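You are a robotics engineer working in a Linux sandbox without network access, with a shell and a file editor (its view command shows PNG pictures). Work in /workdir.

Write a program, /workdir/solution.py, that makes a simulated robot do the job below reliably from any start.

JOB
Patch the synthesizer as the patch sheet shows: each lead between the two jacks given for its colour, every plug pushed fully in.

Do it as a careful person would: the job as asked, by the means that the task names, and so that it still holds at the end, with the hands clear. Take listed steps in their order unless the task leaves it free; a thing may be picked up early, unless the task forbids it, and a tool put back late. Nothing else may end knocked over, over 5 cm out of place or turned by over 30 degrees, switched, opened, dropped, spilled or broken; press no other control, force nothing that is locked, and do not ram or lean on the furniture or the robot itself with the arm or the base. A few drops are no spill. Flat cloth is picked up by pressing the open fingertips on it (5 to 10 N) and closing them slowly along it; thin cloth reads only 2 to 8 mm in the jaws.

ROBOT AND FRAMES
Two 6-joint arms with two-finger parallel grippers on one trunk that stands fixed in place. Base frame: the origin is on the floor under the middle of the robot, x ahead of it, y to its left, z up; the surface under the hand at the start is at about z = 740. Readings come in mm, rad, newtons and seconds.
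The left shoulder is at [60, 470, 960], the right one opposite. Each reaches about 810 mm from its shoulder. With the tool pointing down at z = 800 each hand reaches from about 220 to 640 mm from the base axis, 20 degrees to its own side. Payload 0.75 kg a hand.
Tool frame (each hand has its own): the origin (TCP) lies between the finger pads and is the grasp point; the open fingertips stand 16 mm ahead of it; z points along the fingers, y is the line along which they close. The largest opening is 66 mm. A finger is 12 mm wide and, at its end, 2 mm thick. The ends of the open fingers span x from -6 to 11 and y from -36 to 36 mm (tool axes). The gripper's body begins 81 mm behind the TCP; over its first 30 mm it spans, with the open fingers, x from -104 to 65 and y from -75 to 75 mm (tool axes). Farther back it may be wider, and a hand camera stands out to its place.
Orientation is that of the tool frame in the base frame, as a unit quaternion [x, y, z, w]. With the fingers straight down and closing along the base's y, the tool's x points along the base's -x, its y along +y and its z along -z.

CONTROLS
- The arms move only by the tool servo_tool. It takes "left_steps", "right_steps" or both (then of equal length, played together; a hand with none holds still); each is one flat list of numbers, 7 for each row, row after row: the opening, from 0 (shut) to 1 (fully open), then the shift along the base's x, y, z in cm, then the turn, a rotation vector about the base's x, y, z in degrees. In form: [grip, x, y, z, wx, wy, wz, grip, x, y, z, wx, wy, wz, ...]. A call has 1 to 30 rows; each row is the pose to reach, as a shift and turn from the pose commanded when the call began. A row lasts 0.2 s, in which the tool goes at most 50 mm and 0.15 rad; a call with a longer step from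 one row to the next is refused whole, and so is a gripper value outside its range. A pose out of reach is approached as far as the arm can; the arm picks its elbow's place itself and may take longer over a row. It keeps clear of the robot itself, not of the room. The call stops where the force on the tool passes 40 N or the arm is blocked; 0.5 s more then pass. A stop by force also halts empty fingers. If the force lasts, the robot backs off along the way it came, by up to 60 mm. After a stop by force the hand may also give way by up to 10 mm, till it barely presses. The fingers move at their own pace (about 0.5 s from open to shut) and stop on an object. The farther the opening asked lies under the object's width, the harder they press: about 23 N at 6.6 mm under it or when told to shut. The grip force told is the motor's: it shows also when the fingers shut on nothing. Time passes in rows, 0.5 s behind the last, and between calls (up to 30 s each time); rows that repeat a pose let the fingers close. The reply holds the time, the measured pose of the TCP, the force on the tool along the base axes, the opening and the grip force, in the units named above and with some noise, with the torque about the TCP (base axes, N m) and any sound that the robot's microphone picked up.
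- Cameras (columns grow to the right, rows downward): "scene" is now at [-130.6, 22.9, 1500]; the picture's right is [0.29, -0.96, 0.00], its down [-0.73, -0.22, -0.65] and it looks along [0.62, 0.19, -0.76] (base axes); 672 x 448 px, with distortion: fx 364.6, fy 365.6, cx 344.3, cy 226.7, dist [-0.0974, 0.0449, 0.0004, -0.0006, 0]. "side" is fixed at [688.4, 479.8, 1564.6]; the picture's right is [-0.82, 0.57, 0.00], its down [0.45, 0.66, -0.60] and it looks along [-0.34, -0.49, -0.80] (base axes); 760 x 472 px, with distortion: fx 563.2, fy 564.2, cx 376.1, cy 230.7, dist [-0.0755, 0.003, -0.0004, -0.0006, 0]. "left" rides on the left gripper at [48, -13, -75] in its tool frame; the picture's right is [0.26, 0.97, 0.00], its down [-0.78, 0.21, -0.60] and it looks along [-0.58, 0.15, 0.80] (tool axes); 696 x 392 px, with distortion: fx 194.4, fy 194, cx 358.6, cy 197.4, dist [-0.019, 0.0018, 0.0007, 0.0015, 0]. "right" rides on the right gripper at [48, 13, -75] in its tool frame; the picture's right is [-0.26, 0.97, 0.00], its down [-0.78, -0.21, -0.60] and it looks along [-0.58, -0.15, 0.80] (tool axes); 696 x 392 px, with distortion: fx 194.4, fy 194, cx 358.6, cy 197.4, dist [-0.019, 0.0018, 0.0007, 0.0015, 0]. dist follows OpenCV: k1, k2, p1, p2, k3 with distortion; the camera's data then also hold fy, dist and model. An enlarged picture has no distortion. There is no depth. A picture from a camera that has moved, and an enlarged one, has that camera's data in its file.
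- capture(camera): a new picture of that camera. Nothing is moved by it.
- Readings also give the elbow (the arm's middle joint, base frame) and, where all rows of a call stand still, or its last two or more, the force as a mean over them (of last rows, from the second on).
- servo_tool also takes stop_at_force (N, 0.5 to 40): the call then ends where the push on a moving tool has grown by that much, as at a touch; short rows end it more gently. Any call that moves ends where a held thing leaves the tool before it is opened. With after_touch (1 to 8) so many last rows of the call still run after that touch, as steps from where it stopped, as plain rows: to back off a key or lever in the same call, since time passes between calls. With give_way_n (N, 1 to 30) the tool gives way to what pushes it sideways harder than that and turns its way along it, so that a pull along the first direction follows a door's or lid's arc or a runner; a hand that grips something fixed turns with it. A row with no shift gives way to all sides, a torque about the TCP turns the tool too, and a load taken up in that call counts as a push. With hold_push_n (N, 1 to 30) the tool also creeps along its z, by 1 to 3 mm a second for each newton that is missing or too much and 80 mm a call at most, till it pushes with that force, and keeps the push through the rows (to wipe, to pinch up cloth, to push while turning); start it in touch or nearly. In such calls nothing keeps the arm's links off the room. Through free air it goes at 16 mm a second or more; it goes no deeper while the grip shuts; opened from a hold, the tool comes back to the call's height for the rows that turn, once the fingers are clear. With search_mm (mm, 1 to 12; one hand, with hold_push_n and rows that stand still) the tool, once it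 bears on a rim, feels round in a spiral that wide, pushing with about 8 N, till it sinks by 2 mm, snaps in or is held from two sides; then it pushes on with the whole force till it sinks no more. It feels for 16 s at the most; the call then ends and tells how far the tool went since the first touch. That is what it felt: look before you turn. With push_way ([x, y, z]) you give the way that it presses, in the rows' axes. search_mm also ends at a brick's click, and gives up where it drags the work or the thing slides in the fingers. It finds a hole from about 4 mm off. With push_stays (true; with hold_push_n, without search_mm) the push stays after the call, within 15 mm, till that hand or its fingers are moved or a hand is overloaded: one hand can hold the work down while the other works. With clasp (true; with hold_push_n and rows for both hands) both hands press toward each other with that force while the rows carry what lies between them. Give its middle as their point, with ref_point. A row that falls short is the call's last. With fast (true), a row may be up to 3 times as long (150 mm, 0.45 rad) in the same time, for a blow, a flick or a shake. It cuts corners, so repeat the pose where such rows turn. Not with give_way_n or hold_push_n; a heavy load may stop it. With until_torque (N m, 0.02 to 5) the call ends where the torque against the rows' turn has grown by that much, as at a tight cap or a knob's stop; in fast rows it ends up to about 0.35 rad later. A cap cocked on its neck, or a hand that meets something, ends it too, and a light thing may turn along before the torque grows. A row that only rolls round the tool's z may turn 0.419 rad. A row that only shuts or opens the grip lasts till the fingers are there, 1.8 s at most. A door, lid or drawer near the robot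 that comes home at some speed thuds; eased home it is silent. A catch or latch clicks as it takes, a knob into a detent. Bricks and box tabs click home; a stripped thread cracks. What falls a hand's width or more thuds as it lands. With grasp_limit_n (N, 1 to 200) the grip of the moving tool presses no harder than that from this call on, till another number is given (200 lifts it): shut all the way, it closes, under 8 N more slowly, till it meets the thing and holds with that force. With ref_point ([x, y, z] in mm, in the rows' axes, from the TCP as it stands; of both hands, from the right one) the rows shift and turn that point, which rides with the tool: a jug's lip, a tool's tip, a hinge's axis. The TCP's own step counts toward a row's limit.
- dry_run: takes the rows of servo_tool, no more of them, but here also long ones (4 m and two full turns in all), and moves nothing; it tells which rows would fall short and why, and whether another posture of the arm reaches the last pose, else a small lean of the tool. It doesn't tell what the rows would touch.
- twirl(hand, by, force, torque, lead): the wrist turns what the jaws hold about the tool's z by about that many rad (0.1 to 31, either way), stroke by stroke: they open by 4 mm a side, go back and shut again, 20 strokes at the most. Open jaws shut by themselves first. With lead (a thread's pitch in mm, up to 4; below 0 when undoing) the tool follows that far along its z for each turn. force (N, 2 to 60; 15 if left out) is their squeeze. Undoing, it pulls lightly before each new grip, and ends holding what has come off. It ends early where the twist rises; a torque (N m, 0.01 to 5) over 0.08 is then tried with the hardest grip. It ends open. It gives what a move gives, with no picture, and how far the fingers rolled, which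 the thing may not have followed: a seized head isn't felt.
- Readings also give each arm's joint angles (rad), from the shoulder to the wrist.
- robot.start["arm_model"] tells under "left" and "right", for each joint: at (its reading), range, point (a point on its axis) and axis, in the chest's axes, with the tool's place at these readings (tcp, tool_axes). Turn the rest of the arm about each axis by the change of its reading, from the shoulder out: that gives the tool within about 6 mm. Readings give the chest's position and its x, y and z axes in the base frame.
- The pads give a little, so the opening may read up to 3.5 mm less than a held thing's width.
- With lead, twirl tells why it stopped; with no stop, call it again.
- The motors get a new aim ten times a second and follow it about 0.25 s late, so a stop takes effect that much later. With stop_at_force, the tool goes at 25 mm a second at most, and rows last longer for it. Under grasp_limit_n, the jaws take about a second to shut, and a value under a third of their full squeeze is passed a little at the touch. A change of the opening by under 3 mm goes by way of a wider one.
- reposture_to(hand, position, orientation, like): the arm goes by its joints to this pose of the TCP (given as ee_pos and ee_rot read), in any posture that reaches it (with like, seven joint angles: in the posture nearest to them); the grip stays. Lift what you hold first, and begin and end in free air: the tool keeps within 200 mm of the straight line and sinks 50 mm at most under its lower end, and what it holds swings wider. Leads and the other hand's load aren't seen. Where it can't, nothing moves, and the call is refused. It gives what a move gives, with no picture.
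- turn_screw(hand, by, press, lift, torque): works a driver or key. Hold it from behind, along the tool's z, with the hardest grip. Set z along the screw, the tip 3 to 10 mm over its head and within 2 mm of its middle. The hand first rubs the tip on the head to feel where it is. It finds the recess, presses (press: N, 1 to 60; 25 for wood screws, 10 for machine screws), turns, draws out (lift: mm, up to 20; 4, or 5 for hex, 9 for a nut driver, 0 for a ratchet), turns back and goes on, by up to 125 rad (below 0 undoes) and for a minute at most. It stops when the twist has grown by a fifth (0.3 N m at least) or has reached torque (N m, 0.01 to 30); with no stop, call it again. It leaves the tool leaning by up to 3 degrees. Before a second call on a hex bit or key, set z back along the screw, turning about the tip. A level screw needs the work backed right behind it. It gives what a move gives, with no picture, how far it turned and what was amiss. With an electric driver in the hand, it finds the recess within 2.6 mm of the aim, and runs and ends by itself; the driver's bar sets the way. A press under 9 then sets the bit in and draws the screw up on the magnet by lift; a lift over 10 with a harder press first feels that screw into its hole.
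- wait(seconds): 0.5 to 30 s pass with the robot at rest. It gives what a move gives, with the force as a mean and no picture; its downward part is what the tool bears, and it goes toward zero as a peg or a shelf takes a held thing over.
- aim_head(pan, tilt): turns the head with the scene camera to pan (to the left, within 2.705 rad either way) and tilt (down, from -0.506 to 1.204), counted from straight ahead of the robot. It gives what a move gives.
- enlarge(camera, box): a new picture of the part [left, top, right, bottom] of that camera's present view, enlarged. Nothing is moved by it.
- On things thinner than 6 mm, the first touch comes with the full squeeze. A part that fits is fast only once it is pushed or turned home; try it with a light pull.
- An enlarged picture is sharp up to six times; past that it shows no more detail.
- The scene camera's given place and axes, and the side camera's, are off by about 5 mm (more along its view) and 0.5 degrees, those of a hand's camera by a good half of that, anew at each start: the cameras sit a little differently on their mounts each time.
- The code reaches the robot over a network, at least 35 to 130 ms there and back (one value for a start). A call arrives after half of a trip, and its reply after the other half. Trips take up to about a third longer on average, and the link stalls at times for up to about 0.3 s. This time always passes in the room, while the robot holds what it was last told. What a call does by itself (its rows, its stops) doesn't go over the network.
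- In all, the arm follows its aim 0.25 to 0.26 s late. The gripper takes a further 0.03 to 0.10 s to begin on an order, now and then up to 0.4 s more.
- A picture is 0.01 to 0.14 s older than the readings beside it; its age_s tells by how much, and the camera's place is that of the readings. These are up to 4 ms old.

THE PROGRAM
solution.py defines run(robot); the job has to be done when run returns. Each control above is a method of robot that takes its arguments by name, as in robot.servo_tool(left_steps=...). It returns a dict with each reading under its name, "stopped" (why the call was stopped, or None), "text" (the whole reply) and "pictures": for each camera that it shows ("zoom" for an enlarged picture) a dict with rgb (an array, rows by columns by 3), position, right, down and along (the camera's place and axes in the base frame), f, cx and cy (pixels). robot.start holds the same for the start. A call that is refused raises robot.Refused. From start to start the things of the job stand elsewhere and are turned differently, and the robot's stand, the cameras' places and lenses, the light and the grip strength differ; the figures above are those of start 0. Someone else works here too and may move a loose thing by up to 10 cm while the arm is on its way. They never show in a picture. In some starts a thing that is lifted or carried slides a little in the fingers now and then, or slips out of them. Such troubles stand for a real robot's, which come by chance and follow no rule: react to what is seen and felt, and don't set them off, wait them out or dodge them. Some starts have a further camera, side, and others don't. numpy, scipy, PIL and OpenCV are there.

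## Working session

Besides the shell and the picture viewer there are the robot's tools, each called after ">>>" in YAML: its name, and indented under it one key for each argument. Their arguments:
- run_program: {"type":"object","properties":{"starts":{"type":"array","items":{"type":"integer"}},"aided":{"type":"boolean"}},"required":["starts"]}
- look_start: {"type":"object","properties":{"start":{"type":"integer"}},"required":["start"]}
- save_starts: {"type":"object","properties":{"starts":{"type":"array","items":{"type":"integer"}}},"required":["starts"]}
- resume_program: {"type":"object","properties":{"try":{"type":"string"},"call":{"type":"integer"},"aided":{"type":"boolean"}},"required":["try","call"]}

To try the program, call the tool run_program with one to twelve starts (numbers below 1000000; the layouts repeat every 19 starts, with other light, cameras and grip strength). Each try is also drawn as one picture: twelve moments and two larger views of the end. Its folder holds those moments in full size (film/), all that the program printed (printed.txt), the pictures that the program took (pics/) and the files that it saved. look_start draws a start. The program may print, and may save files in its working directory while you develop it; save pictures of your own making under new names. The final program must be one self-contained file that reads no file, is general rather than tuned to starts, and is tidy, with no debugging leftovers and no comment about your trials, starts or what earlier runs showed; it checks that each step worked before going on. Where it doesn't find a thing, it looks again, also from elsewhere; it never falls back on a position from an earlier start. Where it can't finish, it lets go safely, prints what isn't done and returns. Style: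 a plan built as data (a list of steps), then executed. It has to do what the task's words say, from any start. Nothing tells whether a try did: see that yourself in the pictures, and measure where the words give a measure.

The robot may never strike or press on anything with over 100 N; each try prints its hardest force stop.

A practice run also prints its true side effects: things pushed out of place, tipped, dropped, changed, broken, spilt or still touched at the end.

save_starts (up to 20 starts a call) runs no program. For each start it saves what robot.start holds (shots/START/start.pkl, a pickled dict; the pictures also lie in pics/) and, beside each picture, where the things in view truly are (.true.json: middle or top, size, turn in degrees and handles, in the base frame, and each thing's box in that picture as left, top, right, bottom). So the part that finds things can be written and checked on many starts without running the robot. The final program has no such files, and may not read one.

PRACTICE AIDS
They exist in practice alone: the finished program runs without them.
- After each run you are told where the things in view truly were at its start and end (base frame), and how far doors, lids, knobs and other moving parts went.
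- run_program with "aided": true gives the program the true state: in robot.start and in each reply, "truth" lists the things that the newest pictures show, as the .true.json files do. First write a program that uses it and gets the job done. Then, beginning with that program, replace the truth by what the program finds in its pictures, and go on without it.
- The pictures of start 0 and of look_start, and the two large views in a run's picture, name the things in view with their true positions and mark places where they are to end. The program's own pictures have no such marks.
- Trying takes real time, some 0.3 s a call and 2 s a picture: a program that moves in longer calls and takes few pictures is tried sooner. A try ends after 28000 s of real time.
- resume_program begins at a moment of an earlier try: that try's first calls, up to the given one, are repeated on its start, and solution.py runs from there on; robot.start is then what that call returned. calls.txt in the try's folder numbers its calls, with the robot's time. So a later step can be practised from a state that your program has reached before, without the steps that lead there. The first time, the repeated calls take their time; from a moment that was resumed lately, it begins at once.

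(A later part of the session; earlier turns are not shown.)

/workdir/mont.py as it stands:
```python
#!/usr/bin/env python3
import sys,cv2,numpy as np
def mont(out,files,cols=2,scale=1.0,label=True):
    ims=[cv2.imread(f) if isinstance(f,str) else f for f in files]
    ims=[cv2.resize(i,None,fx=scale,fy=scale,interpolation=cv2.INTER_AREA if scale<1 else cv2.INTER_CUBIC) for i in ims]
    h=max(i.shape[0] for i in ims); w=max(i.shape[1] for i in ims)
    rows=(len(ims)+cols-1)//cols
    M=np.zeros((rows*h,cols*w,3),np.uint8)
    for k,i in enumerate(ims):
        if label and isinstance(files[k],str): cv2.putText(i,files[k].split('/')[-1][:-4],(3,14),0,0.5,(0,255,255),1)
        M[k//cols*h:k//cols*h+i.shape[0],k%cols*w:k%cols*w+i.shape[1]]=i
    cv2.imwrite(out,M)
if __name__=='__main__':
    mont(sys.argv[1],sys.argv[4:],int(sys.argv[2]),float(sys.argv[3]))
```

```bash
cd /workdir && cat src/25_fingers.py src/30_plug.py src/40_panel.py
```

```text
# ---------------------------------------------------------------- the fingers in their own camera

def finger_outline(opening):
    """Points on the outline of both fingers, and the way the outline runs there."""
    points, ways = [], []
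    for side in (1, -1):
        for (a, b), count in zip(FINGER_EDGES, (30, 30, 6)):
            along = a + (b - a) * np.linspace(0, 1, count + 4)[2:-2, None]
            points.append((along + [0, opening / 2, 0]) * [1, side, 1])
            ways.append(np.tile(unit(b - a) * [side, 1, side], (count, 1)))
    return np.vstack(points), np.vstack(ways)


def fit_mount(view, mount):
    """The camera's true place on the hand, from the outline of the fully open fingers: (pose, share seen)."""
    points, ways = finger_outline(FULL_OPENING)
    darkness = -np.log(np.clip(cv2.GaussianBlur(view.grey, (0, 0), 0.7), 25, 110))

    def outline(x):
        return view.pixels(mount.nudged(x).inv()(points))

    way = unit(view.pixels(mount.inv()(points + 0.1 * ways)) - outline(np.zeros(6)))
    normals = np.column_stack([way[:, 1], -way[:, 0]])
    tries = []
    for start in np.vstack([np.zeros(6), 3 * np.eye(6)[:3], -3 * np.eye(6)[:3]]):
        x = start
        for reach in (14, 10, 6, 3, 2):
            edges = outline(x) + normals * find_edges(darkness, outline(x), normals, reach)[0][:, None]
            x = robust_fit(lambda y: ((outline(y) - edges) * normals).sum(1), x,
                           [3, 3, 4, 0.3, 0.3, 0.3], reach / 6, 3)[0]
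        offsets, steepness = find_edges(darkness, outline(x), normals, 3)
        tries.append((mount.nudged(x), np.mean((np.abs(offsets) < 0.7) & (steepness > 0.05))))
    return max(tries, key=lambda found: found[1])


def finger_mask(view, mount, opening, margin=1.0):
    """The pixels that the fingers may cover."""
    mask = np.zeros(view.grey.shape, np.uint8)
    hull = np.array([[7.4, 0.3, 16], [7.4, 2.5, 16], [-2, 0.3, 16], [-2, 2.5, 16], [15, 17.5, -20],
                     [17, 4.6, -30], [17, 21.7, -30], [-21.1, 5.5, -40], [-21.1, 25, -40]])
    root = np.array([[x, y, z] for x, z in ((17, -30), (26, -44), (27, -55), (-26, -55), (-21.1, -40))
                     for y in (6.5, 26.0)])
    for side in (1, -1):
        for part in (hull, root):
            corners = view.pixels(mount.inv()((part + [0, opening / 2, 0]) * [1, side, 1]))
            cv2.fillConvexPoly(mask, cv2.convexHull(np.round(corners).astype(np.int32)), 1)
    size = 2 * int(margin * view.focal[0] / 100) + 1
    return cv2.dilate(mask, np.ones((size, size), np.uint8)) > 0
# ---------------------------------------------------------------- plugs

class Plug:
    """A plug's shoulder and the way its pin points."""

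    def __init__(self, shoulder, way, misfit=0.0):
        self.shoulder, self.way, self.misfit = np.asarray(shoulder, float), unit(way), misfit

    def at(self, along):
        return self.shoulder + np.multiply.outer(along, self.way)

    @property
    def tip(self):
        return self.at(PIN)

    @property
    def middle(self):
        return self.at(-BODY / 2)

    def moved(self, pose):
        return Plug(pose(self.shoulder), pose.R @ self.way, self.misfit)


def rings(corners, *radii_and_heights):
    angles = (np.arange(corners) + 0.5) * 2 * np.pi / corners
    return np.array([[r * np.cos(a), r * np.sin(a), z] for r, z in radii_and_heights for a in angles])


# Body, tail and the start of the cable, from the middle of the body.
PLUG_PARTS = [rings(8, (BODY_RADIUS, BODY / 2), (BODY_RADIUS, -BODY / 2)),
              rings(12, (TAIL_RADII[0], 2 - BODY / 2), (TAIL_RADII[0], -BODY / 2), (TAIL_RADII[1], -BODY / 2 - TAIL)),
              rings(12, (CABLE_RADIUS, -BODY / 2), (CABLE_RADIUS, -BODY / 2 - TAIL - 12))]


def outline_distance(view, frame, pixels):
    """How far pixels lie outside the outline of a plug at frame (in the camera's axes)."""
    distances = []
    for part in PLUG_PARTS:
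        corners = view.pixels(frame(part))
        hull = corners[cv2.convexHull(corners.astype(np.float32), returnPoints=False)[:, 0]]
        way = unit(np.roll(hull, -1, 0) - hull)
        normals = np.column_stack([way[:, 1], -way[:, 0]])
        distances.append((normals @ pixels.T - (hull * normals).sum(1)[:, None]).max(0))
    return np.min(distances, axis=0)


def fit_plug(view, cover, guess, normal, spread, hidden=None):
    """Fits the plug's outline to cover, all in the camera's axes.

    spread tells how sure the guess is: along normal, sideways and lengthwise (mm), then in its
    turn about normal and its tilt toward it (degrees). The misfit is the outline's mean error in mm.
    """
    start = Pose(axes(guess.way, normal), guess.middle)
    scale = view.focal[0] / max(start.t[2], 40.0)
    usable = np.ones(cover.shape, bool) if hidden is None else ~hidden

    def band(x, width):
        frame = start.nudged(x)
        ends = view.pixels(frame([[0, 0, BODY / 2], [0, 0, -BODY / 2 - TAIL - 2.5]]))
        low = np.clip(ends.min(0) - 8 * scale - width, 0, view.size - 1).astype(int)
        high = np.clip(ends.max(0) + 8 * scale + width, 0, view.size - 1).astype(int)
        stride = max(1, int(width / 3))
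        pixels = np.mgrid[low[0]:high[0] + 1:stride, low[1]:high[1] + 1:stride].reshape(2, -1).T
        pixels = pixels[(pixels - ends[1]) @ (ends[0] - ends[1]) >= 0]
        pixels = pixels[np.abs(outline_distance(view, frame, pixels)) < width]
        return pixels[usable[pixels[:, 1], pixels[:, 0]]], stride

    def settle(x, blur, roll, rounds):
        pixels, stride = band(x, 3 * blur)
        if len(pixels) * stride ** 2 < 25 * scale * 6 * blur:
            return x, np.inf
        seen = (cv2.GaussianBlur(cover, (0, 0), np.sqrt(blur ** 2 - 1)) if blur > 1.2 else cover)
        seen = seen[pixels[:, 1], pixels[:, 0]]

        def misses(y):
            return 0.5 - 0.5 * np.tanh(0.85 * (outline_distance(view, start.nudged(y), pixels) - y[6]) / blur) - seen

        x = robust_fit(misses, x, [*spread, roll, 0.1], 0.25, rounds)[0]
        return x, np.sqrt(np.mean(misses(x) ** 2)) * 4.6 * blur / scale

    x = np.zeros(7)
    for blur in (2.0, 1.0, 0.4):
        x, misfit = settle(x, max(1.1, blur * scale), 0.01, 3)
    if scale > 3 and misfit < 1.5:
        tries = [settle(x + [0, 0, 0, 0, 0, roll, 0], 1.1, 30, 3) for roll in (-15, 0, 15)]
        x, misfit = settle(min(tries, key=lambda found: found[1])[0], 1.1, 30, 3)
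    frame = start.nudged(x)
    plug = Plug(frame([0, 0, BODY / 2]), frame.R[:, 2], misfit)
    plug.frame, plug.x = frame, x #DEV
    return plug


def thick_parts(mask, scale):
    """The middle, lengthwise way and length (px) of each part of mask that is thicker than a cable."""
    depth = cv2.distanceTransform(mask.astype(np.uint8), cv2.DIST_L2, 5)
    labels, count = ndimage.label(depth > 3.6 * scale, np.ones((3, 3)))
    parts = []
    for label, box in enumerate(ndimage.find_objects(labels), 1):
        pixels = np.argwhere(labels[box] == label)[:, ::-1] + [box[1].start, box[0].start]
        if not 12 * scale ** 2 < len(pixels) < 500 * scale ** 2:
            continue
        middle = pixels.mean(0)
        way = np.linalg.svd(pixels - middle, full_matrices=False)[2][0]
        parts.append((middle, way, np.ptp(pixels @ way)))
    return parts


def lying_plugs(view, colours, colour, slack, hidden=None, level=TABLE_Z):
    """The plugs of a colour that lie flat at a level, in the base frame, the best fit first.

    slack is how far the camera's height (mm) and tilt (degrees) may be off.
    """
    z = level + PLUG_HALF
    to_camera = view.pose.inv()
    scale = view.focal[0] / to_camera(view.on_level(view.size / 2, z))[0, 2]
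    cover = colours.cover(colour)
    plugs = []
    for middle, way, length in thick_parts(colours.mask(colour), scale):
        a, b = view.on_level([middle - way, middle + way], z)
        guesses = [Plug((a + b) / 2 + unit(w) * (BODY / 2 + 2), w).moved(to_camera) for w in (b - a, a - b)]
        fits = [fit_plug(view, cover, guess, to_camera.R @ UP, [slack[0], 8, 8, 20, slack[1]], hidden)
                for guess in guesses]
        plugs.append(min(fits, key=lambda plug: plug.misfit).moved(view.pose))
        plugs[-1].fits = fits #DEV
    return sorted(plugs, key=lambda plug: plug.misfit)
# ---------------------------------------------------------------- the synthesizer's panel

PRINT_SCALE = 4.0


def panel_grid(scale, half=PANEL_HALF):
    """Points of the panel, one for each pixel of a picture of it."""
    x, y = np.meshgrid(*[(np.arange(round(2 * h * scale)) + 0.5) / scale - h for h in half])
    return np.stack([x, y, 0 * x], -1)


def drawn_panel(scale, half=PANEL_HALF):
    """The panel's main marks, without its lettering."""
    x, y, _ = np.moveaxis(panel_grid(scale, half), -1, 0)
    picture = np.full(x.shape, 185, np.float32)
    for middle in MODULE_X:
        picture[(np.abs(x - middle) < 13) & (np.abs(y + 40) < 16)] = 48
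        picture[np.abs(x - middle - 28) < 0.5] = 60
    for jack in JACKS.values():
        gap = np.hypot(x - jack[0], y - jack[1])
        picture[gap < 5.3] = 125
        picture[gap < 2.2] = 20
    picture[(np.abs(x) > PANEL_HALF[0]) | (y < -PANEL_HALF[1])] = 40
    picture[y > PANEL_HALF[1]] = 100
    return picture


def spot_panel(view):
    """The panel's rough pose in a picture of the table: (pose, likeness)."""
    scale, half = 0.5, PANEL_HALF + 10
    pattern = cv2.resize(drawn_panel(2.0, half), None, fx=0.25, fy=0.25, interpolation=cv2.INTER_AREA)
    pattern = cv2.GaussianBlur(pattern, (0, 0), 1.0)
    area = panel_grid(scale, (520, 340))
    middle = view.on_level(view.size / 2, TABLE_Z + PANEL_HEIGHT)[0]
    best = (None, -1.0)
    for yaw in np.radians(np.arange(-150, -29, 1.5)):
        pose = Pose(rotation(yaw * UP), middle)
        flat = cv2.GaussianBlur(sample(view.grey, view.project(pose(area))), (0, 0), 0.8)
        _, likeness, _, (column, row) = cv2.minMaxLoc(cv2.matchTemplate(flat, pattern, cv2.TM_CCOEFF_NORMED))
        if likeness > best[1]:
            best = (Pose(pose.R, pose(area[row, column] + [*(half - 0.5 / scale), 0])), likeness)
    return best


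def panel_matches(view, camera, picture, reach, size, hidden):
    """Points of the panel's picture and the pixels where the view shows them; camera is in the panel's axes."""
    width, height = view.size
    lens = np.array([[view.focal[0], 0, view.centre[0]], [0, view.focal[1], view.centre[1]], [0, 0, 1]])
    to_camera = camera.inv()
    to_pixels = lens @ np.column_stack([to_camera.R[:, :2], to_camera.t])
    step = 1 / PRINT_SCALE
    from_print = np.array([[step, 0, step / 2 - PANEL_HALF[0]], [0, step, step / 2 - PANEL_HALF[1]], [0, 0, 1]])
    tripled = np.array([[3, 0, 1], [0, 3, 1], [0, 0, 1.0]])
    expected = cv2.warpPerspective(picture, tripled @ to_pixels @ from_print, (3 * width, 3 * height),
                                   borderMode=cv2.BORDER_REPLICATE)
    blur = max(0.7, reach / 16)
    expected = cv2.GaussianBlur(cv2.resize(expected, (width, height), interpolation=cv2.INTER_AREA), (0, 0), blur)
    seen = cv2.GaussianBlur(view.grey, (0, 0), blur)

    columns, rows = np.meshgrid(np.arange(width), np.arange(height))
    on_panel = np.stack([columns, rows, np.ones_like(rows)], -1) @ np.linalg.inv(to_pixels).T
    x, y = np.moveaxis(on_panel[..., :2] / np.maximum(on_panel[..., 2:], 1e-9), -1, 0)
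    usable = (np.abs(x) < PANEL_HALF[0] - 2) & (y > 1 - PANEL_HALF[1]) & (y < KNOB_Y - 10)
    if hidden is not None:
        usable &= ~hidden
    roomy = cv2.blur(usable.astype(np.float32), (2 * size + 1,) * 2) > 0.7
    roomy[:size + 2] = roomy[-size - 2:] = roomy[:, :size + 2] = roomy[:, -size - 2:] = False
    corners = cv2.goodFeaturesToTrack(expected, 160, 0.02, size * 0.9, mask=roomy.astype(np.uint8), blockSize=size)

    points, pixels = [], []
    for c, r in [] if corners is None else corners[:, 0].astype(int):
        patch = np.s_[r - size:r + size + 1, c - size:c + size + 1]
        left, top = max(c - size - reach, 0), max(r - size - reach, 0)
        around = seen[top:r + size + reach + 1, left:c + size + reach + 1]
        mask = None if usable[patch].all() else usable[patch].astype(np.float32)
        likeness = np.nan_to_num(cv2.matchTemplate(around, expected[patch], cv2.TM_CCOEFF_NORMED, mask=mask),
                                 posinf=0, neginf=0)
        _, best, _, (i, j) = cv2.minMaxLoc(likeness)
        if 0.65 < best < 1.01 and 0 < i < likeness.shape[1] - 1 and 0 < j < likeness.shape[0] - 1:
            points.append([x[r, c], y[r, c], 0])
            pixels.append([left + size + i + peak_offset(*likeness[j, i - 1:i + 2]),
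                           top + size + j + peak_offset(*likeness[j - 1:j + 2, i])])
    return np.array(points), np.array(pixels)


def track_panel(view, carrier, mount, picture, spread, reaches, hidden=None):
    """Refines the pose, in the panel's axes, of what carries the camera: (pose, marks that agree).

    The view must be free of distortion.
    """
    x, agree = np.zeros(6), 0
    for reach in reaches:
        points, pixels = panel_matches(view, carrier.nudged(x) @ mount, picture, reach,
                                       20 if reach > 12 else 12, hidden)
        if len(points) < 6:
            return carrier, 0

        def misses(y):
            return (view.pixels((carrier.nudged(y) @ mount).inv()(points)) - pixels).ravel()

        def gaps(y):
            return np.linalg.norm(misses(y).reshape(-1, 2), axis=1)

        if reach > 12:
            x = consensus(misses, x, spread)
        for noise in (reach / 8, max(0.4, reach / 24)):
            x = robust_fit(misses, x, spread, min(noise, 3), 3)[0]
        agree = int((gaps(x) < 1.2).sum())
    track_panel.debug = points, pixels, gaps(x) #DEV
    return carrier.nudged(x), agree


def consensus(misses, start, spread):
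    """The parameters, each set fitted to three matches, that most of the matches agree with."""
    r = misses(start).reshape(-1, 2)
    J = np.stack([(misses(start + step).reshape(-1, 2) - r) / 0.01 for step in 0.01 * np.eye(len(start))], -1)
    prior = np.diag(4 / np.square(spread))
    best = (-1.0, start)
    for picks in np.random.default_rng(0).integers(len(r), size=(150, 3)):
        A = J[picks].reshape(6, -1)
        x = start - np.linalg.solve(A.T @ A + prior, A.T @ r[picks].ravel() + prior @ start)
        x = x - np.linalg.solve(A.T @ A + prior, A.T @ misses(x).reshape(-1, 2)[picks].ravel() + prior @ x)
        support = np.exp(-(misses(x).reshape(-1, 2) ** 2).sum(1) / 32).sum() - 0.2 * np.sum((x / spread) ** 2)
        best = max(best, (support, x), key=lambda found: found[0])
    return best[1]


def level_panel(view, camera):
    """The panel's pose in the base frame, given a fixed camera's pose in the panel's axes."""
    pose = view.pose @ camera.inv()
    return Pose(axes(UP, pose.R[:, 0]), view.on_level(view.project(pose.t), TABLE_Z + PANEL_HEIGHT)[0])
```

```bash
cd /workdir && cat src/45_arm.py src/50_hand.py dev/log.py
```

```text
# ---------------------------------------------------------------- arm kinematics

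class Chain:
    """The six moving joints of an arm."""

    def __init__(self, start, name):
        model = {key: np.array(value, float) for key, value in start["arm_model"][name].items()}
        chest = Pose(np.transpose(start["chest axes"]), start["chest position"])
        self.moving = np.flatnonzero(np.abs(model["axis"]).sum(1) > 0.5)
        self.rest, self.range = model["at"][self.moving], model["range"][self.moving]
        self.points = chest(model["point"][self.moving])
        self.axes = unit(model["axis"][self.moving]) @ chest.R.T
        self.tool = chest @ Pose(axes(model["tool_axes"][2], model["tool_axes"][0]), model["tcp"])

    def forward(self, joints):
        """The tool's pose, and a point on each joint's axis with that axis."""
        R, t = np.eye(3), np.zeros(3)
        points, turned = np.empty((6, 3)), np.empty((6, 3))
        for i, angle in enumerate(joints - self.rest):
            points[i], turned[i] = R @ self.points[i] + t, R @ self.axes[i]
            R = R @ rotation(self.axes[i] * angle)
            t = points[i] - R @ self.points[i]
        return Pose(R, t) @ self.tool, points, turned

    def pose(self, joints):
        return self.forward(joints)[0]

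    def miss(self, joints, target):
        """What the tool lacks to a target, a radian counted as 200 mm, and how each joint changes that."""
        pose, points, turned = self.forward(joints)
        miss = np.r_[target.t - pose.t, 200 * rotvec(target.R @ pose.R.T)]
        return miss, np.hstack([np.cross(turned, pose.t - points), 200 * turned]).T

    def arm_angles(self, wrist):
        """The bearing of the wrist from the shoulder, the upper arm's dip and the elbow's bend; None out of reach."""
        reach = wrist - self.points[1]
        span = np.linalg.norm(reach)
        upper, fore = np.linalg.norm(self.points[[1, 4]] - self.points[2], axis=1)
        if not 100 < span < upper + fore - 3:
            return None
        rise = np.arccos((upper ** 2 + span ** 2 - fore ** 2) / (2 * upper * span))
        bend = np.arccos((span ** 2 - upper ** 2 - fore ** 2) / (2 * upper * fore))
        return np.array([np.arctan2(reach[1], reach[0]) * self.axes[0, 2], -np.arcsin(reach[2] / span) - rise, bend])

    def solve(self, target, near=None):
        """The joint angles that reach a pose, the rolls continuing those of near; None out of reach."""
        angles = self.arm_angles((target @ self.tool.inv())(self.points[4]))
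        if angles is None:
            return None
        joints = np.r_[self.rest[:3] + angles - self.arm_angles(self.points[4]), 0, 0, 0]
        straight, _, turned = self.forward(joints)
        frame = axes(turned[3], turned[4])
        M = frame.T @ target.R @ straight.R.T @ frame
        joints[3:] = (np.arctan2(M[0, 2], -M[1, 2]), np.arccos(np.clip(M[2, 2], -1, 1)),
                      np.arctan2(M[2, 0], M[2, 1]) * np.sign(turned[5] @ turned[3]))
        if near is not None:
            joints -= 2 * np.pi * np.round((joints - near) / (2 * np.pi))
        miss, J = self.miss(joints, target)
        return joints + np.linalg.solve(J.T @ J + 4 * np.eye(6), J.T @ miss)

    def room(self, joints):
        """How far the joints are from their nearest limit."""
        return np.minimum(joints - self.range[:, 0], self.range[:, 1] - joints).min()

    def friction(self, joints):
        """How far each joint sags under its aim, and the band round that within which it sticks (rad)."""
        tool, points, turned = self.forward(joints)
        masses = np.array([0.2 * points[1] + 0.8 * points[2], (points[2] + points[4]) / 2, tool([0, 0, -110])])
        levers = np.cross(turned[:, None], masses - points[:, None])[..., 2]
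        load = 0.008 * (levers * (np.arange(6)[:, None] < [2, 3, 6])).sum(1)
        return SAG * load, BAND + BAND_GROWTH * np.abs(load)
# ---------------------------------------------------------------- the hands

def enlarged(robot, camera, size, middle, zoom):
    """A new picture round a pixel of a camera's view."""
    extent = np.round(size / zoom)
    corner = np.clip(np.round(np.ravel(middle) - extent / 2), 0, size - extent)
    reply = robot.enlarge(camera=camera, box=[int(n) for n in (*corner, *(corner + extent))])
    return View(reply["pictures"]["zoom"])


def rows_through(targets, pace, turn=0.12):
    """Poses along straight lines through the targets, without the first, at most pace mm and turn rad apart."""
    poses = []
    for a, b in zip(targets, targets[1:]):
        count = int(max(np.linalg.norm(b.t - a.t) / pace, np.linalg.norm(rotvec(b.R @ a.R.T)) / turn)) + 1
        poses += [a.toward(b, (i + 1) / count) for i in range(count)]
    return poses


class Hand:
    """One arm with its gripper and camera. Its poses are those that the motors read.

    A joint sticks until its aim leads it by its friction band, so the hand keeps
    track of where in that band each aim lies, and takes up the slack as it sets off.
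    """

    def __init__(self, robot, name):
        self.robot, self.name = robot, name
        self.side = 1 if name == "left" else -1
        self.chain = Chain(robot.start, name)
        self.take(robot.start)
        self.aim, self.slack, self.offset = self.joints, np.zeros(6), np.zeros(6)
        self.lens = View(robot.start["pictures"][name])
        self.read_mount = self.pose.inv() @ self.lens.pose
        self.mount, self.mount_seen = fit_mount(self.lens, self.read_mount)
        self.grip = FULL_OPENING

    def take(self, reply):
        """Takes in a reply's readings; the finer reading of the tool's place sharpens the joint angles."""
        self.reply = reply
        coarse = self.reading("joint angles")[self.chain.moving]
        read = Pose(Rotation.from_quat(self.reading("ee_rot")).as_matrix(), self.reading("ee_pos"))
        miss, J = self.chain.miss(coarse, read)
        self.joints = coarse + np.linalg.solve(J.T @ J + 100 ** 2 * np.eye(6), J.T @ miss)
        self.pose = self.chain.pose(self.joints)
        self.opening = float(self.reading("grip_width"))

    def reading(self, what):
        return np.array(self.reply[f"{self.name}_{what}"], float)

    def send(self, aims, **options):
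        """Gives the joints these aims, one to a row. Returns why the arm stopped, or None."""
        command = self.chain.pose(self.aim)
        poses = rows_through([command, *map(self.chain.pose, aims)], 48, 0.145)
        for part in np.array_split(poses, -(-len(poses) // 30)):
            rows = [[self.grip / FULL_OPENING, *(pose.t - command.t) / 10, *np.degrees(rotvec(pose.R @ command.R.T))]
                    for pose in part]
            self.take(self.robot.servo_tool(**{f"{self.name}_steps": np.ravel(rows).tolist()}, **options))
            if self.reply["stopped"]:
                self.aim = self.joints
                return self.reply["stopped"]
            command = part[-1]
        self.aim = aims[-1]
        self.robot.aims.append((self.robot.n, self.name, self.aim, self.joints, self.reading('force'), self.reading('ft_torque'))) #DEV
        return None

    def follow(self, path, grip=None, free=True, **options):
        """Goes through joint angles. Returns why the arm stopped, or None."""
        self.grip = self.grip if grip is None else grip
        start, aims = self.joints, []
        for before, joints in zip([start, *path], path):
            step = joints - before
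            self.slack = self.slack + 0.8 * np.minimum(np.abs(step) / 0.002, 1) ** 2 * (np.sign(step) - self.slack)
            self.offset = self.offset * np.exp(-np.abs(step).max())
            sag, band = self.chain.friction(joints)
            aims.append(joints + sag + band * self.slack + self.offset)
        stopped = self.send(aims + aims[-1:], **options)
        if free and not stopped:
            lead = self.aim - self.joints - sag
            slid = (self.joints - start) * np.sign(step) > 0.1 * band + 0.0005
            self.slack = np.where(slid, np.sign(step), np.clip((lead - self.offset) / band, -1, 1))
            self.offset = np.clip(self.offset + 0.6 * (lead - band * self.slack - self.offset), -0.012, 0.012)
        return stopped

    def lean(self, by):
        """Shifts the aim alone, leaving each joint's slack as it is."""
        return self.send([self.chain.solve(self.chain.pose(self.aim).shifted(by), self.aim)] * 2)

    def reposture(self, pose):
        quaternion = Rotation.from_matrix(pose.R).as_quat()
        self.take(self.robot.reposture_to(hand=self.name, position=pose.t.tolist(), orientation=quaternion.tolist()))
        self.aim = self.chain.solve(pose, self.joints)

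    def line(self, targets, pace, start=None):
        """Joint angles along straight lines through the targets, or None if the arm can't follow them."""
        path = [self.joints if start is None else start]
        for pose in rows_through([self.chain.pose(path[0]), *targets], pace):
            joints = self.chain.solve(pose, path[-1])
            if joints is None or self.chain.room(joints) < 0:
                return None
            path.append(joints)
        return path[1:]

    def move(self, *targets, grip=None, pace=30.0, **options):
        path = self.line(targets, pace)
        return "out of reach" if path is None else self.follow(path, grip, **options)

    def shift(self, by, pace=4.0, **options):
        return self.move(self.pose.shifted(by), pace=pace, **options)

    def set_grip(self, grip, rows=3):
        self.grip = grip
        return self.send([self.aim] * rows)

    def look(self, point, zoom):
        """An enlarged picture round a point given in the tool's axes."""
        return enlarged(self.robot, self.name, self.lens.size, self.lens.pixels(self.mount.inv()(point)), zoom)
import pickle
np.set_printoptions(precision=2,suppress=True,linewidth=200)
_out=open('out.txt','w')
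def P(*a): print(*a,file=_out,flush=True)
class Logged:
    def __init__(s,r): s.r=r; s.start=r.start; s.n=0; s.log=[]; s.truth=None; s.aims=[]
    def __getattr__(s,name):
        f=getattr(s.r,name)
        if name=='Refused': return f
        def g(**k):
            s.n+=1; r=f(**k)
            for c,p in r['pictures'].items():
                cv2.imwrite(f'c{s.n:03d}.jpg',p['rgb'][...,::-1],[cv2.IMWRITE_JPEG_QUALITY,90])
            if r.get('truth'): s.truth=r['truth']
            s.log.append((s.n,name,k,{a:b for a,b in r.items() if a!='pictures'}))
            extra=[l for l in r['text'].split('\n') if not l.startswith(('left_','right_','time','chest','head','left joints','right joints','taken','stops so far')) and 'times; it has' not in l]
            if extra: P('   ',s.n,name,extra)
            return r
        return g
    def save(s): pickle.dump(s.log,open('log.pkl','wb')); pickle.dump(s.aims,open('aims.pkl','wb'))
    def true(s,c): return [(t['centre'],t['yaw'],t['tilt']) for t in s.truth or [] if t['name']==c+' plug']
def show(h,tag=''):
    P(h.robot.n,tag,'t',h.reply['time'],h.pose.t,'F',h.reading('force'),'g',h.opening,h.reading('grip_force'))
```

```bash
cd /workdir && cat dev/x.py dev/e6.py dev/e7.py dev/u.py
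```

```text
TILT=np.radians(35)
WAY=np.array([np.cos(TILT),0,np.sin(TILT)]); TUP=np.array([np.sin(TILT),0,-np.cos(TILT)])
G=np.array([-2,0,16.])+5.1*TUP
class X:
  def __init__(s,robot):
    s.robot=robot; s.H={n:Hand(robot,n) for n in ('left','right')}
    for h in s.H.values():
        T=Pose(axes(-UP,[-1,0,0]),[300,420*h.side,1000])
        h.reposture(T)
    robot.aim_head(pan=0,tilt=0.9); s.head=View(robot.capture(camera='scene')['pictures']['scene'])
    v=s.scene([420,0,750],1.9); pose,l=spot_panel(v); s.wide=v
    v=s.scene(pose.t,4); mount=pose.inv()@v.pose
    c,n=track_panel(v,Pose(),mount,drawn_panel(PRINT_SCALE),np.array([5,5,8,.5,.5,2]),(12,4,3))
    cam=c@mount; s.panel=level_panel(v,cam)
    s.pic=cv2.remap(v.grey,v.pixels(cam.inv()(panel_grid(PRINT_SCALE))).astype(np.float32),None,cv2.INTER_CUBIC)
  def park(s,h): h.move(Pose(axes(-UP,[-1,0,0]),[300,420*h.side,1000]),grip=30)
  def scene(s,p,z): return enlarged(s.robot,'scene',s.head.size,s.head.project(p),z)
  def see(s,h,colour,guess,zoom,spread):
    v=h.look(guess.middle,zoom); C=Colours(v.rgb); m=h.mount.inv()
    p=fit_plug(v,C.cover(colour),guess.moved(m),m.R@TUP,spread,finger_mask(v,h.mount,h.opening,0.4)); q=p.moved(h.mount)
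    P(s.robot.n,' plug in tool',q.at(-15)-G,'phi',np.degrees(np.arctan2(q.way[0],q.way[2])).round(1),'y',np.degrees(q.way[1]).round(1),'misfit',round(p.misfit,2),p.x[5:],s.robot.true(colour)); return q,v
  def pick(s,h,colour,plug):
    def grasp(plug,up):
        w=unit(plug.way*[1,1,0]); R=axes(w*np.sin(TILT)-UP*np.cos(TILT),w); return Pose(R,plug.at(-15)+up*UP-R@G)
    h.move(grasp(plug,120),grasp(plug,40),grip=36); show(h,'hover')
    v=h.look(G,2); ps=lying_plugs(v,Colours(v.rgb),colour,(10,5),finger_mask(v,h.mount,h.opening))
    p=min(ps,key=lambda p:np.linalg.norm(p.middle-plug.middle)).moved(h.pose@h.mount@v.pose.inv()); P(p.at(-11),p.way,p.misfit)
    h.move(grasp(p,14),grip=26,pace=10); show(h,'low')
    for up in (5,1):
        p=s.see(h,colour,p.moved(h.pose.inv()),3,[4,4,4,5,5])[0].moved(h.pose); P(p.at(-11),p.way)
        T=grasp(p,up); h.move(T,pace=4); show(h,'down'); P('  miss',h.pose.t-T.t)
    p=s.see(h,colour,p.moved(h.pose.inv()),3,[4,4,4,5,5])[0].moved(h.pose); P(p.at(-11),p.way)
    s.scene(p.middle,6)
    h.set_grip(0); show(h,'closed')
    q=Plug(G+15*WAY,WAY)
    q=s.see(h,colour,q,3,[4,4,4,5,8])[0]
    h.move(h.pose.shifted([0,0,50]),pace=10); show(h,'lifted')
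    q=s.see(h,colour,q,3,[4,4,4,5,8])[0]; s.scene(h.pose.t,6)
    return q
  def over(s,h,q,jack,az,up):
    f=heading(np.radians(90+az)); R=axes(-UP,f)@axes(q.way,[0,0,1]).T
    return Pose(R,JACKS[jack]+up*UP-R@q.tip)
  def locate(s,h,colour,q,first=False):
    v=h.look(q.at(5),2); C=Colours(v.rgb); fm=finger_mask(v,h.mount,h.opening,0.4)
    hid=cv2.dilate((C.any_lead()|fm).astype(np.uint8),np.ones((5,5),np.uint8))>0
    T,n=track_panel(v,s.link.inv()@h.pose,h.mount,s.pic,np.array([8,8,8,4,4,4.]),(64,20,6,3) if first else (20,6,3),hid)
    m=h.mount.inv(); p=fit_plug(v,C.cover(colour),q.moved(m),m.R@TUP,[2,2,2,3,5],fm).moved(h.mount)
    if n>10: s.link=h.pose@T.inv()
    P(s.robot.n,' loc',n,'tip',T(q.tip),'now',T(p.tip),np.degrees(T.R@p.way)[:2],'phi',np.degrees(np.arctan2(p.way[0],p.way[2])).round(1),p.at(-15)-G,round(p.misfit,2),s.robot.true(colour))
    return T
  def insert(s,h,colour,q,jack,az):
    s.link=s.panel
    T=s.link@s.over(h,q,jack,az,25)
    h.move(h.pose.shifted([0,0,50]),T.shifted([-40,0,20]),T,pace=20); show(h,'over')
    s.locate(h,colour,q,True)
    for up in (8,4,4,4,0,-4,-8,-12,-16,-18):
        T=s.link@s.over(h,q,jack,az,up); h.move(T,pace=4); show(h,f'up {up}'); P('  miss',h.pose.t-T.t)
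        s.locate(h,colour,q)
    h.look(q.shoulder,5)
    h.set_grip(22); s.locate(h,colour,q)
    h.move(h.pose@Pose(None,[0,0,-40]),pace=10); h.look(G,2); h.move(h.pose.shifted([-60,0,80])); s.park(h)
    s.wide=s.scene([420,0,750],1.9); P(s.robot.true(colour)); s.scene(s.panel.t,3.5)
def run(robot):
    robot=Logged(robot)
    try:
        s=X(robot); h=s.H['left']; colour='blue'; jack='LFO OUT'; az=-15
        ps=[p for p in lying_plugs(s.wide,Colours(s.wide.rgb),colour,(.3,1)) if p.misfit<1]
        q=s.pick(h,colour,min(ps,key=lambda p:p.middle[0]))
        c=h.mount.t; k=np.linalg.norm(G+15*WAY-c)/np.linalg.norm(q.shoulder-c); q=Plug(c+(q.shoulder-c)*k,WAY); P(k,q.at(-15)-G)
        s.link=s.panel
        T=s.link@s.over(h,q,jack,az,25)
        h.move(h.pose.shifted([0,0,50]),T.shifted([-40,0,20]),T,pace=20); show(h,'over')
        s.locate(h,colour,q,True)
        def tip(): return (s.link.inv()@h.pose)(q.tip)-JACKS[jack]
        def to(x,y,up,**k):
            T=s.link@s.over(h,q,jack,az,up).shifted([x,y,0]); h.move(T,pace=4,**k); P(robot.n,'  to',x,y,up,'at',tip(),'F',h.reading('force'))
        to(0,0,8); s.locate(h,colour,q)
        def st(tag): P(robot.n,' ',tag,tip(),'F',h.reading('force'),'M',h.reading('ft_torque'),'cmd',h.chain.pose(h.aim).t-h.pose.t)
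        for trial in range(3):
            for up in (8,5,3,1.5,0.5):
                h.shift(s.link.R@(up*UP-tip())); st(f'up {up}')
            for i in range(10):
                if tip()[2]<-2: break
                h.lean(s.link.R@(-0.7*tip()*[1,1,0]-(1.5 if i<3 else 0.3)*UP)); st('feel')
            s.locate(h,colour,q)
            for i in range(12):
                h.lean(s.link.R@(-1.0*tip()*[1,1,0]-3.5*UP)); st('push')
                if h.reading('force')[2]>20: break
            s.locate(h,colour,q); h.look(q.shoulder,5)
            if trial==2: break
            for i in range(30):
                h.lean(s.link.R@(-1.0*tip()*[1,1,0]+5*UP)); st('pull')
                if tip()[2]>10: break
            s.locate(h,colour,q)
        h.move(h.pose,free=False); st('relax'); h.set_grip(20); st('open'); s.locate(h,colour,q)
        h.move(h.pose@Pose(None,[0,0,-40]),pace=10); h.look(G,2); h.move(h.pose.shifted([-60,0,80])); s.park(h)
        s.wide=s.scene([420,0,750],1.9); P(s.robot.true(colour)); s.scene(s.panel.t,3.5); robot.enlarge(camera='side',box=[250,230,550,420])
    finally: robot.save()
def run(robot):
    robot=Logged(robot)
    try:
        s=X(robot); h=s.H['left']; colour='blue'; jack='LFO OUT'; az=-10
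        side=View(robot.start['pictures']['side'])
        def shot(p=None): enlarged(robot,'side',side.size,side.project([400,170,860]),1.5); P(robot.n,robot.true(colour))
        ps=[p for p in lying_plugs(s.wide,Colours(s.wide.rgb),colour,(.3,1)) if p.misfit<1]
        q=s.pick(h,colour,max(ps,key=lambda p:p.middle[0]))
        s.link=s.panel
        T=s.link@s.over(h,q,jack,az,25)
        h.move(h.pose.shifted([0,-60,200]),pace=20); shot()
        h.move(Pose(T.R,[360,130,1040]),pace=20); shot(); robot.wait(seconds=2); shot()
        for p in ([360,130,960],[370,130,910],[400,135,880],T.t): h.move(Pose(T.R,p),pace=10); shot()
        h.move(Pose(T.R,[330,130,900]),pace=10); shot(); h.move(Pose(T.R,[330,130,830]),pace=10); shot();  h.move(Pose(T.R,[380,130,860]),T,pace=10); shot()
    finally: robot.save()
import json,cv2,numpy as np,glob,pickle,sys
sys.path.insert(0,'/workdir'); sys.path.insert(0,'/workdir/dev')
from mont import mont
np.set_printoptions(precision=2,suppress=True,linewidth=160)
def load(f):
    f=f.replace('.png','').replace('.json','')
    p=json.load(open(f+'.json'))
    for k in ('position','right','down','along','dist'):
        if k in p: p[k]=np.array(p[k],float)
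    p['rgb']=cv2.imread(f+'.png')[...,::-1].copy(); return p
def save(f,rgb): cv2.imwrite('/workdir/v/'+f+'.png',np.ascontiguousarray(rgb[...,::-1]) if rgb.ndim==3 else rgb)
def draw_plug(im,view,frame,col=(255,255,255),k=1):
    import lib
    for part in lib.PLUG_PARTS[:2]:
        c=cv2.convexHull(((view.pixels(frame(part))+0.5)*k-0.5).astype(np.float32))
        cv2.polylines(im,[np.round(c*16).astype(np.int32)],True,col,1,cv2.LINE_AA,4)
def run_pics(R):
    """call number -> (picture file, reply)"""
    fs=sorted(glob.glob(R+'/pics/*zoom*.png'),key=lambda f:int(f.split('/')[-1].split('_')[0])); log=pickle.load(open(R+'/log.pkl','rb'))
    last={}
    for l in log: last={**last,**l[3]}; l[3].update(last)
    return {l[0]:(f,l[3],l[2]) for l,f in zip([l for l in log if l[1]=='enlarge'],fs)}
```

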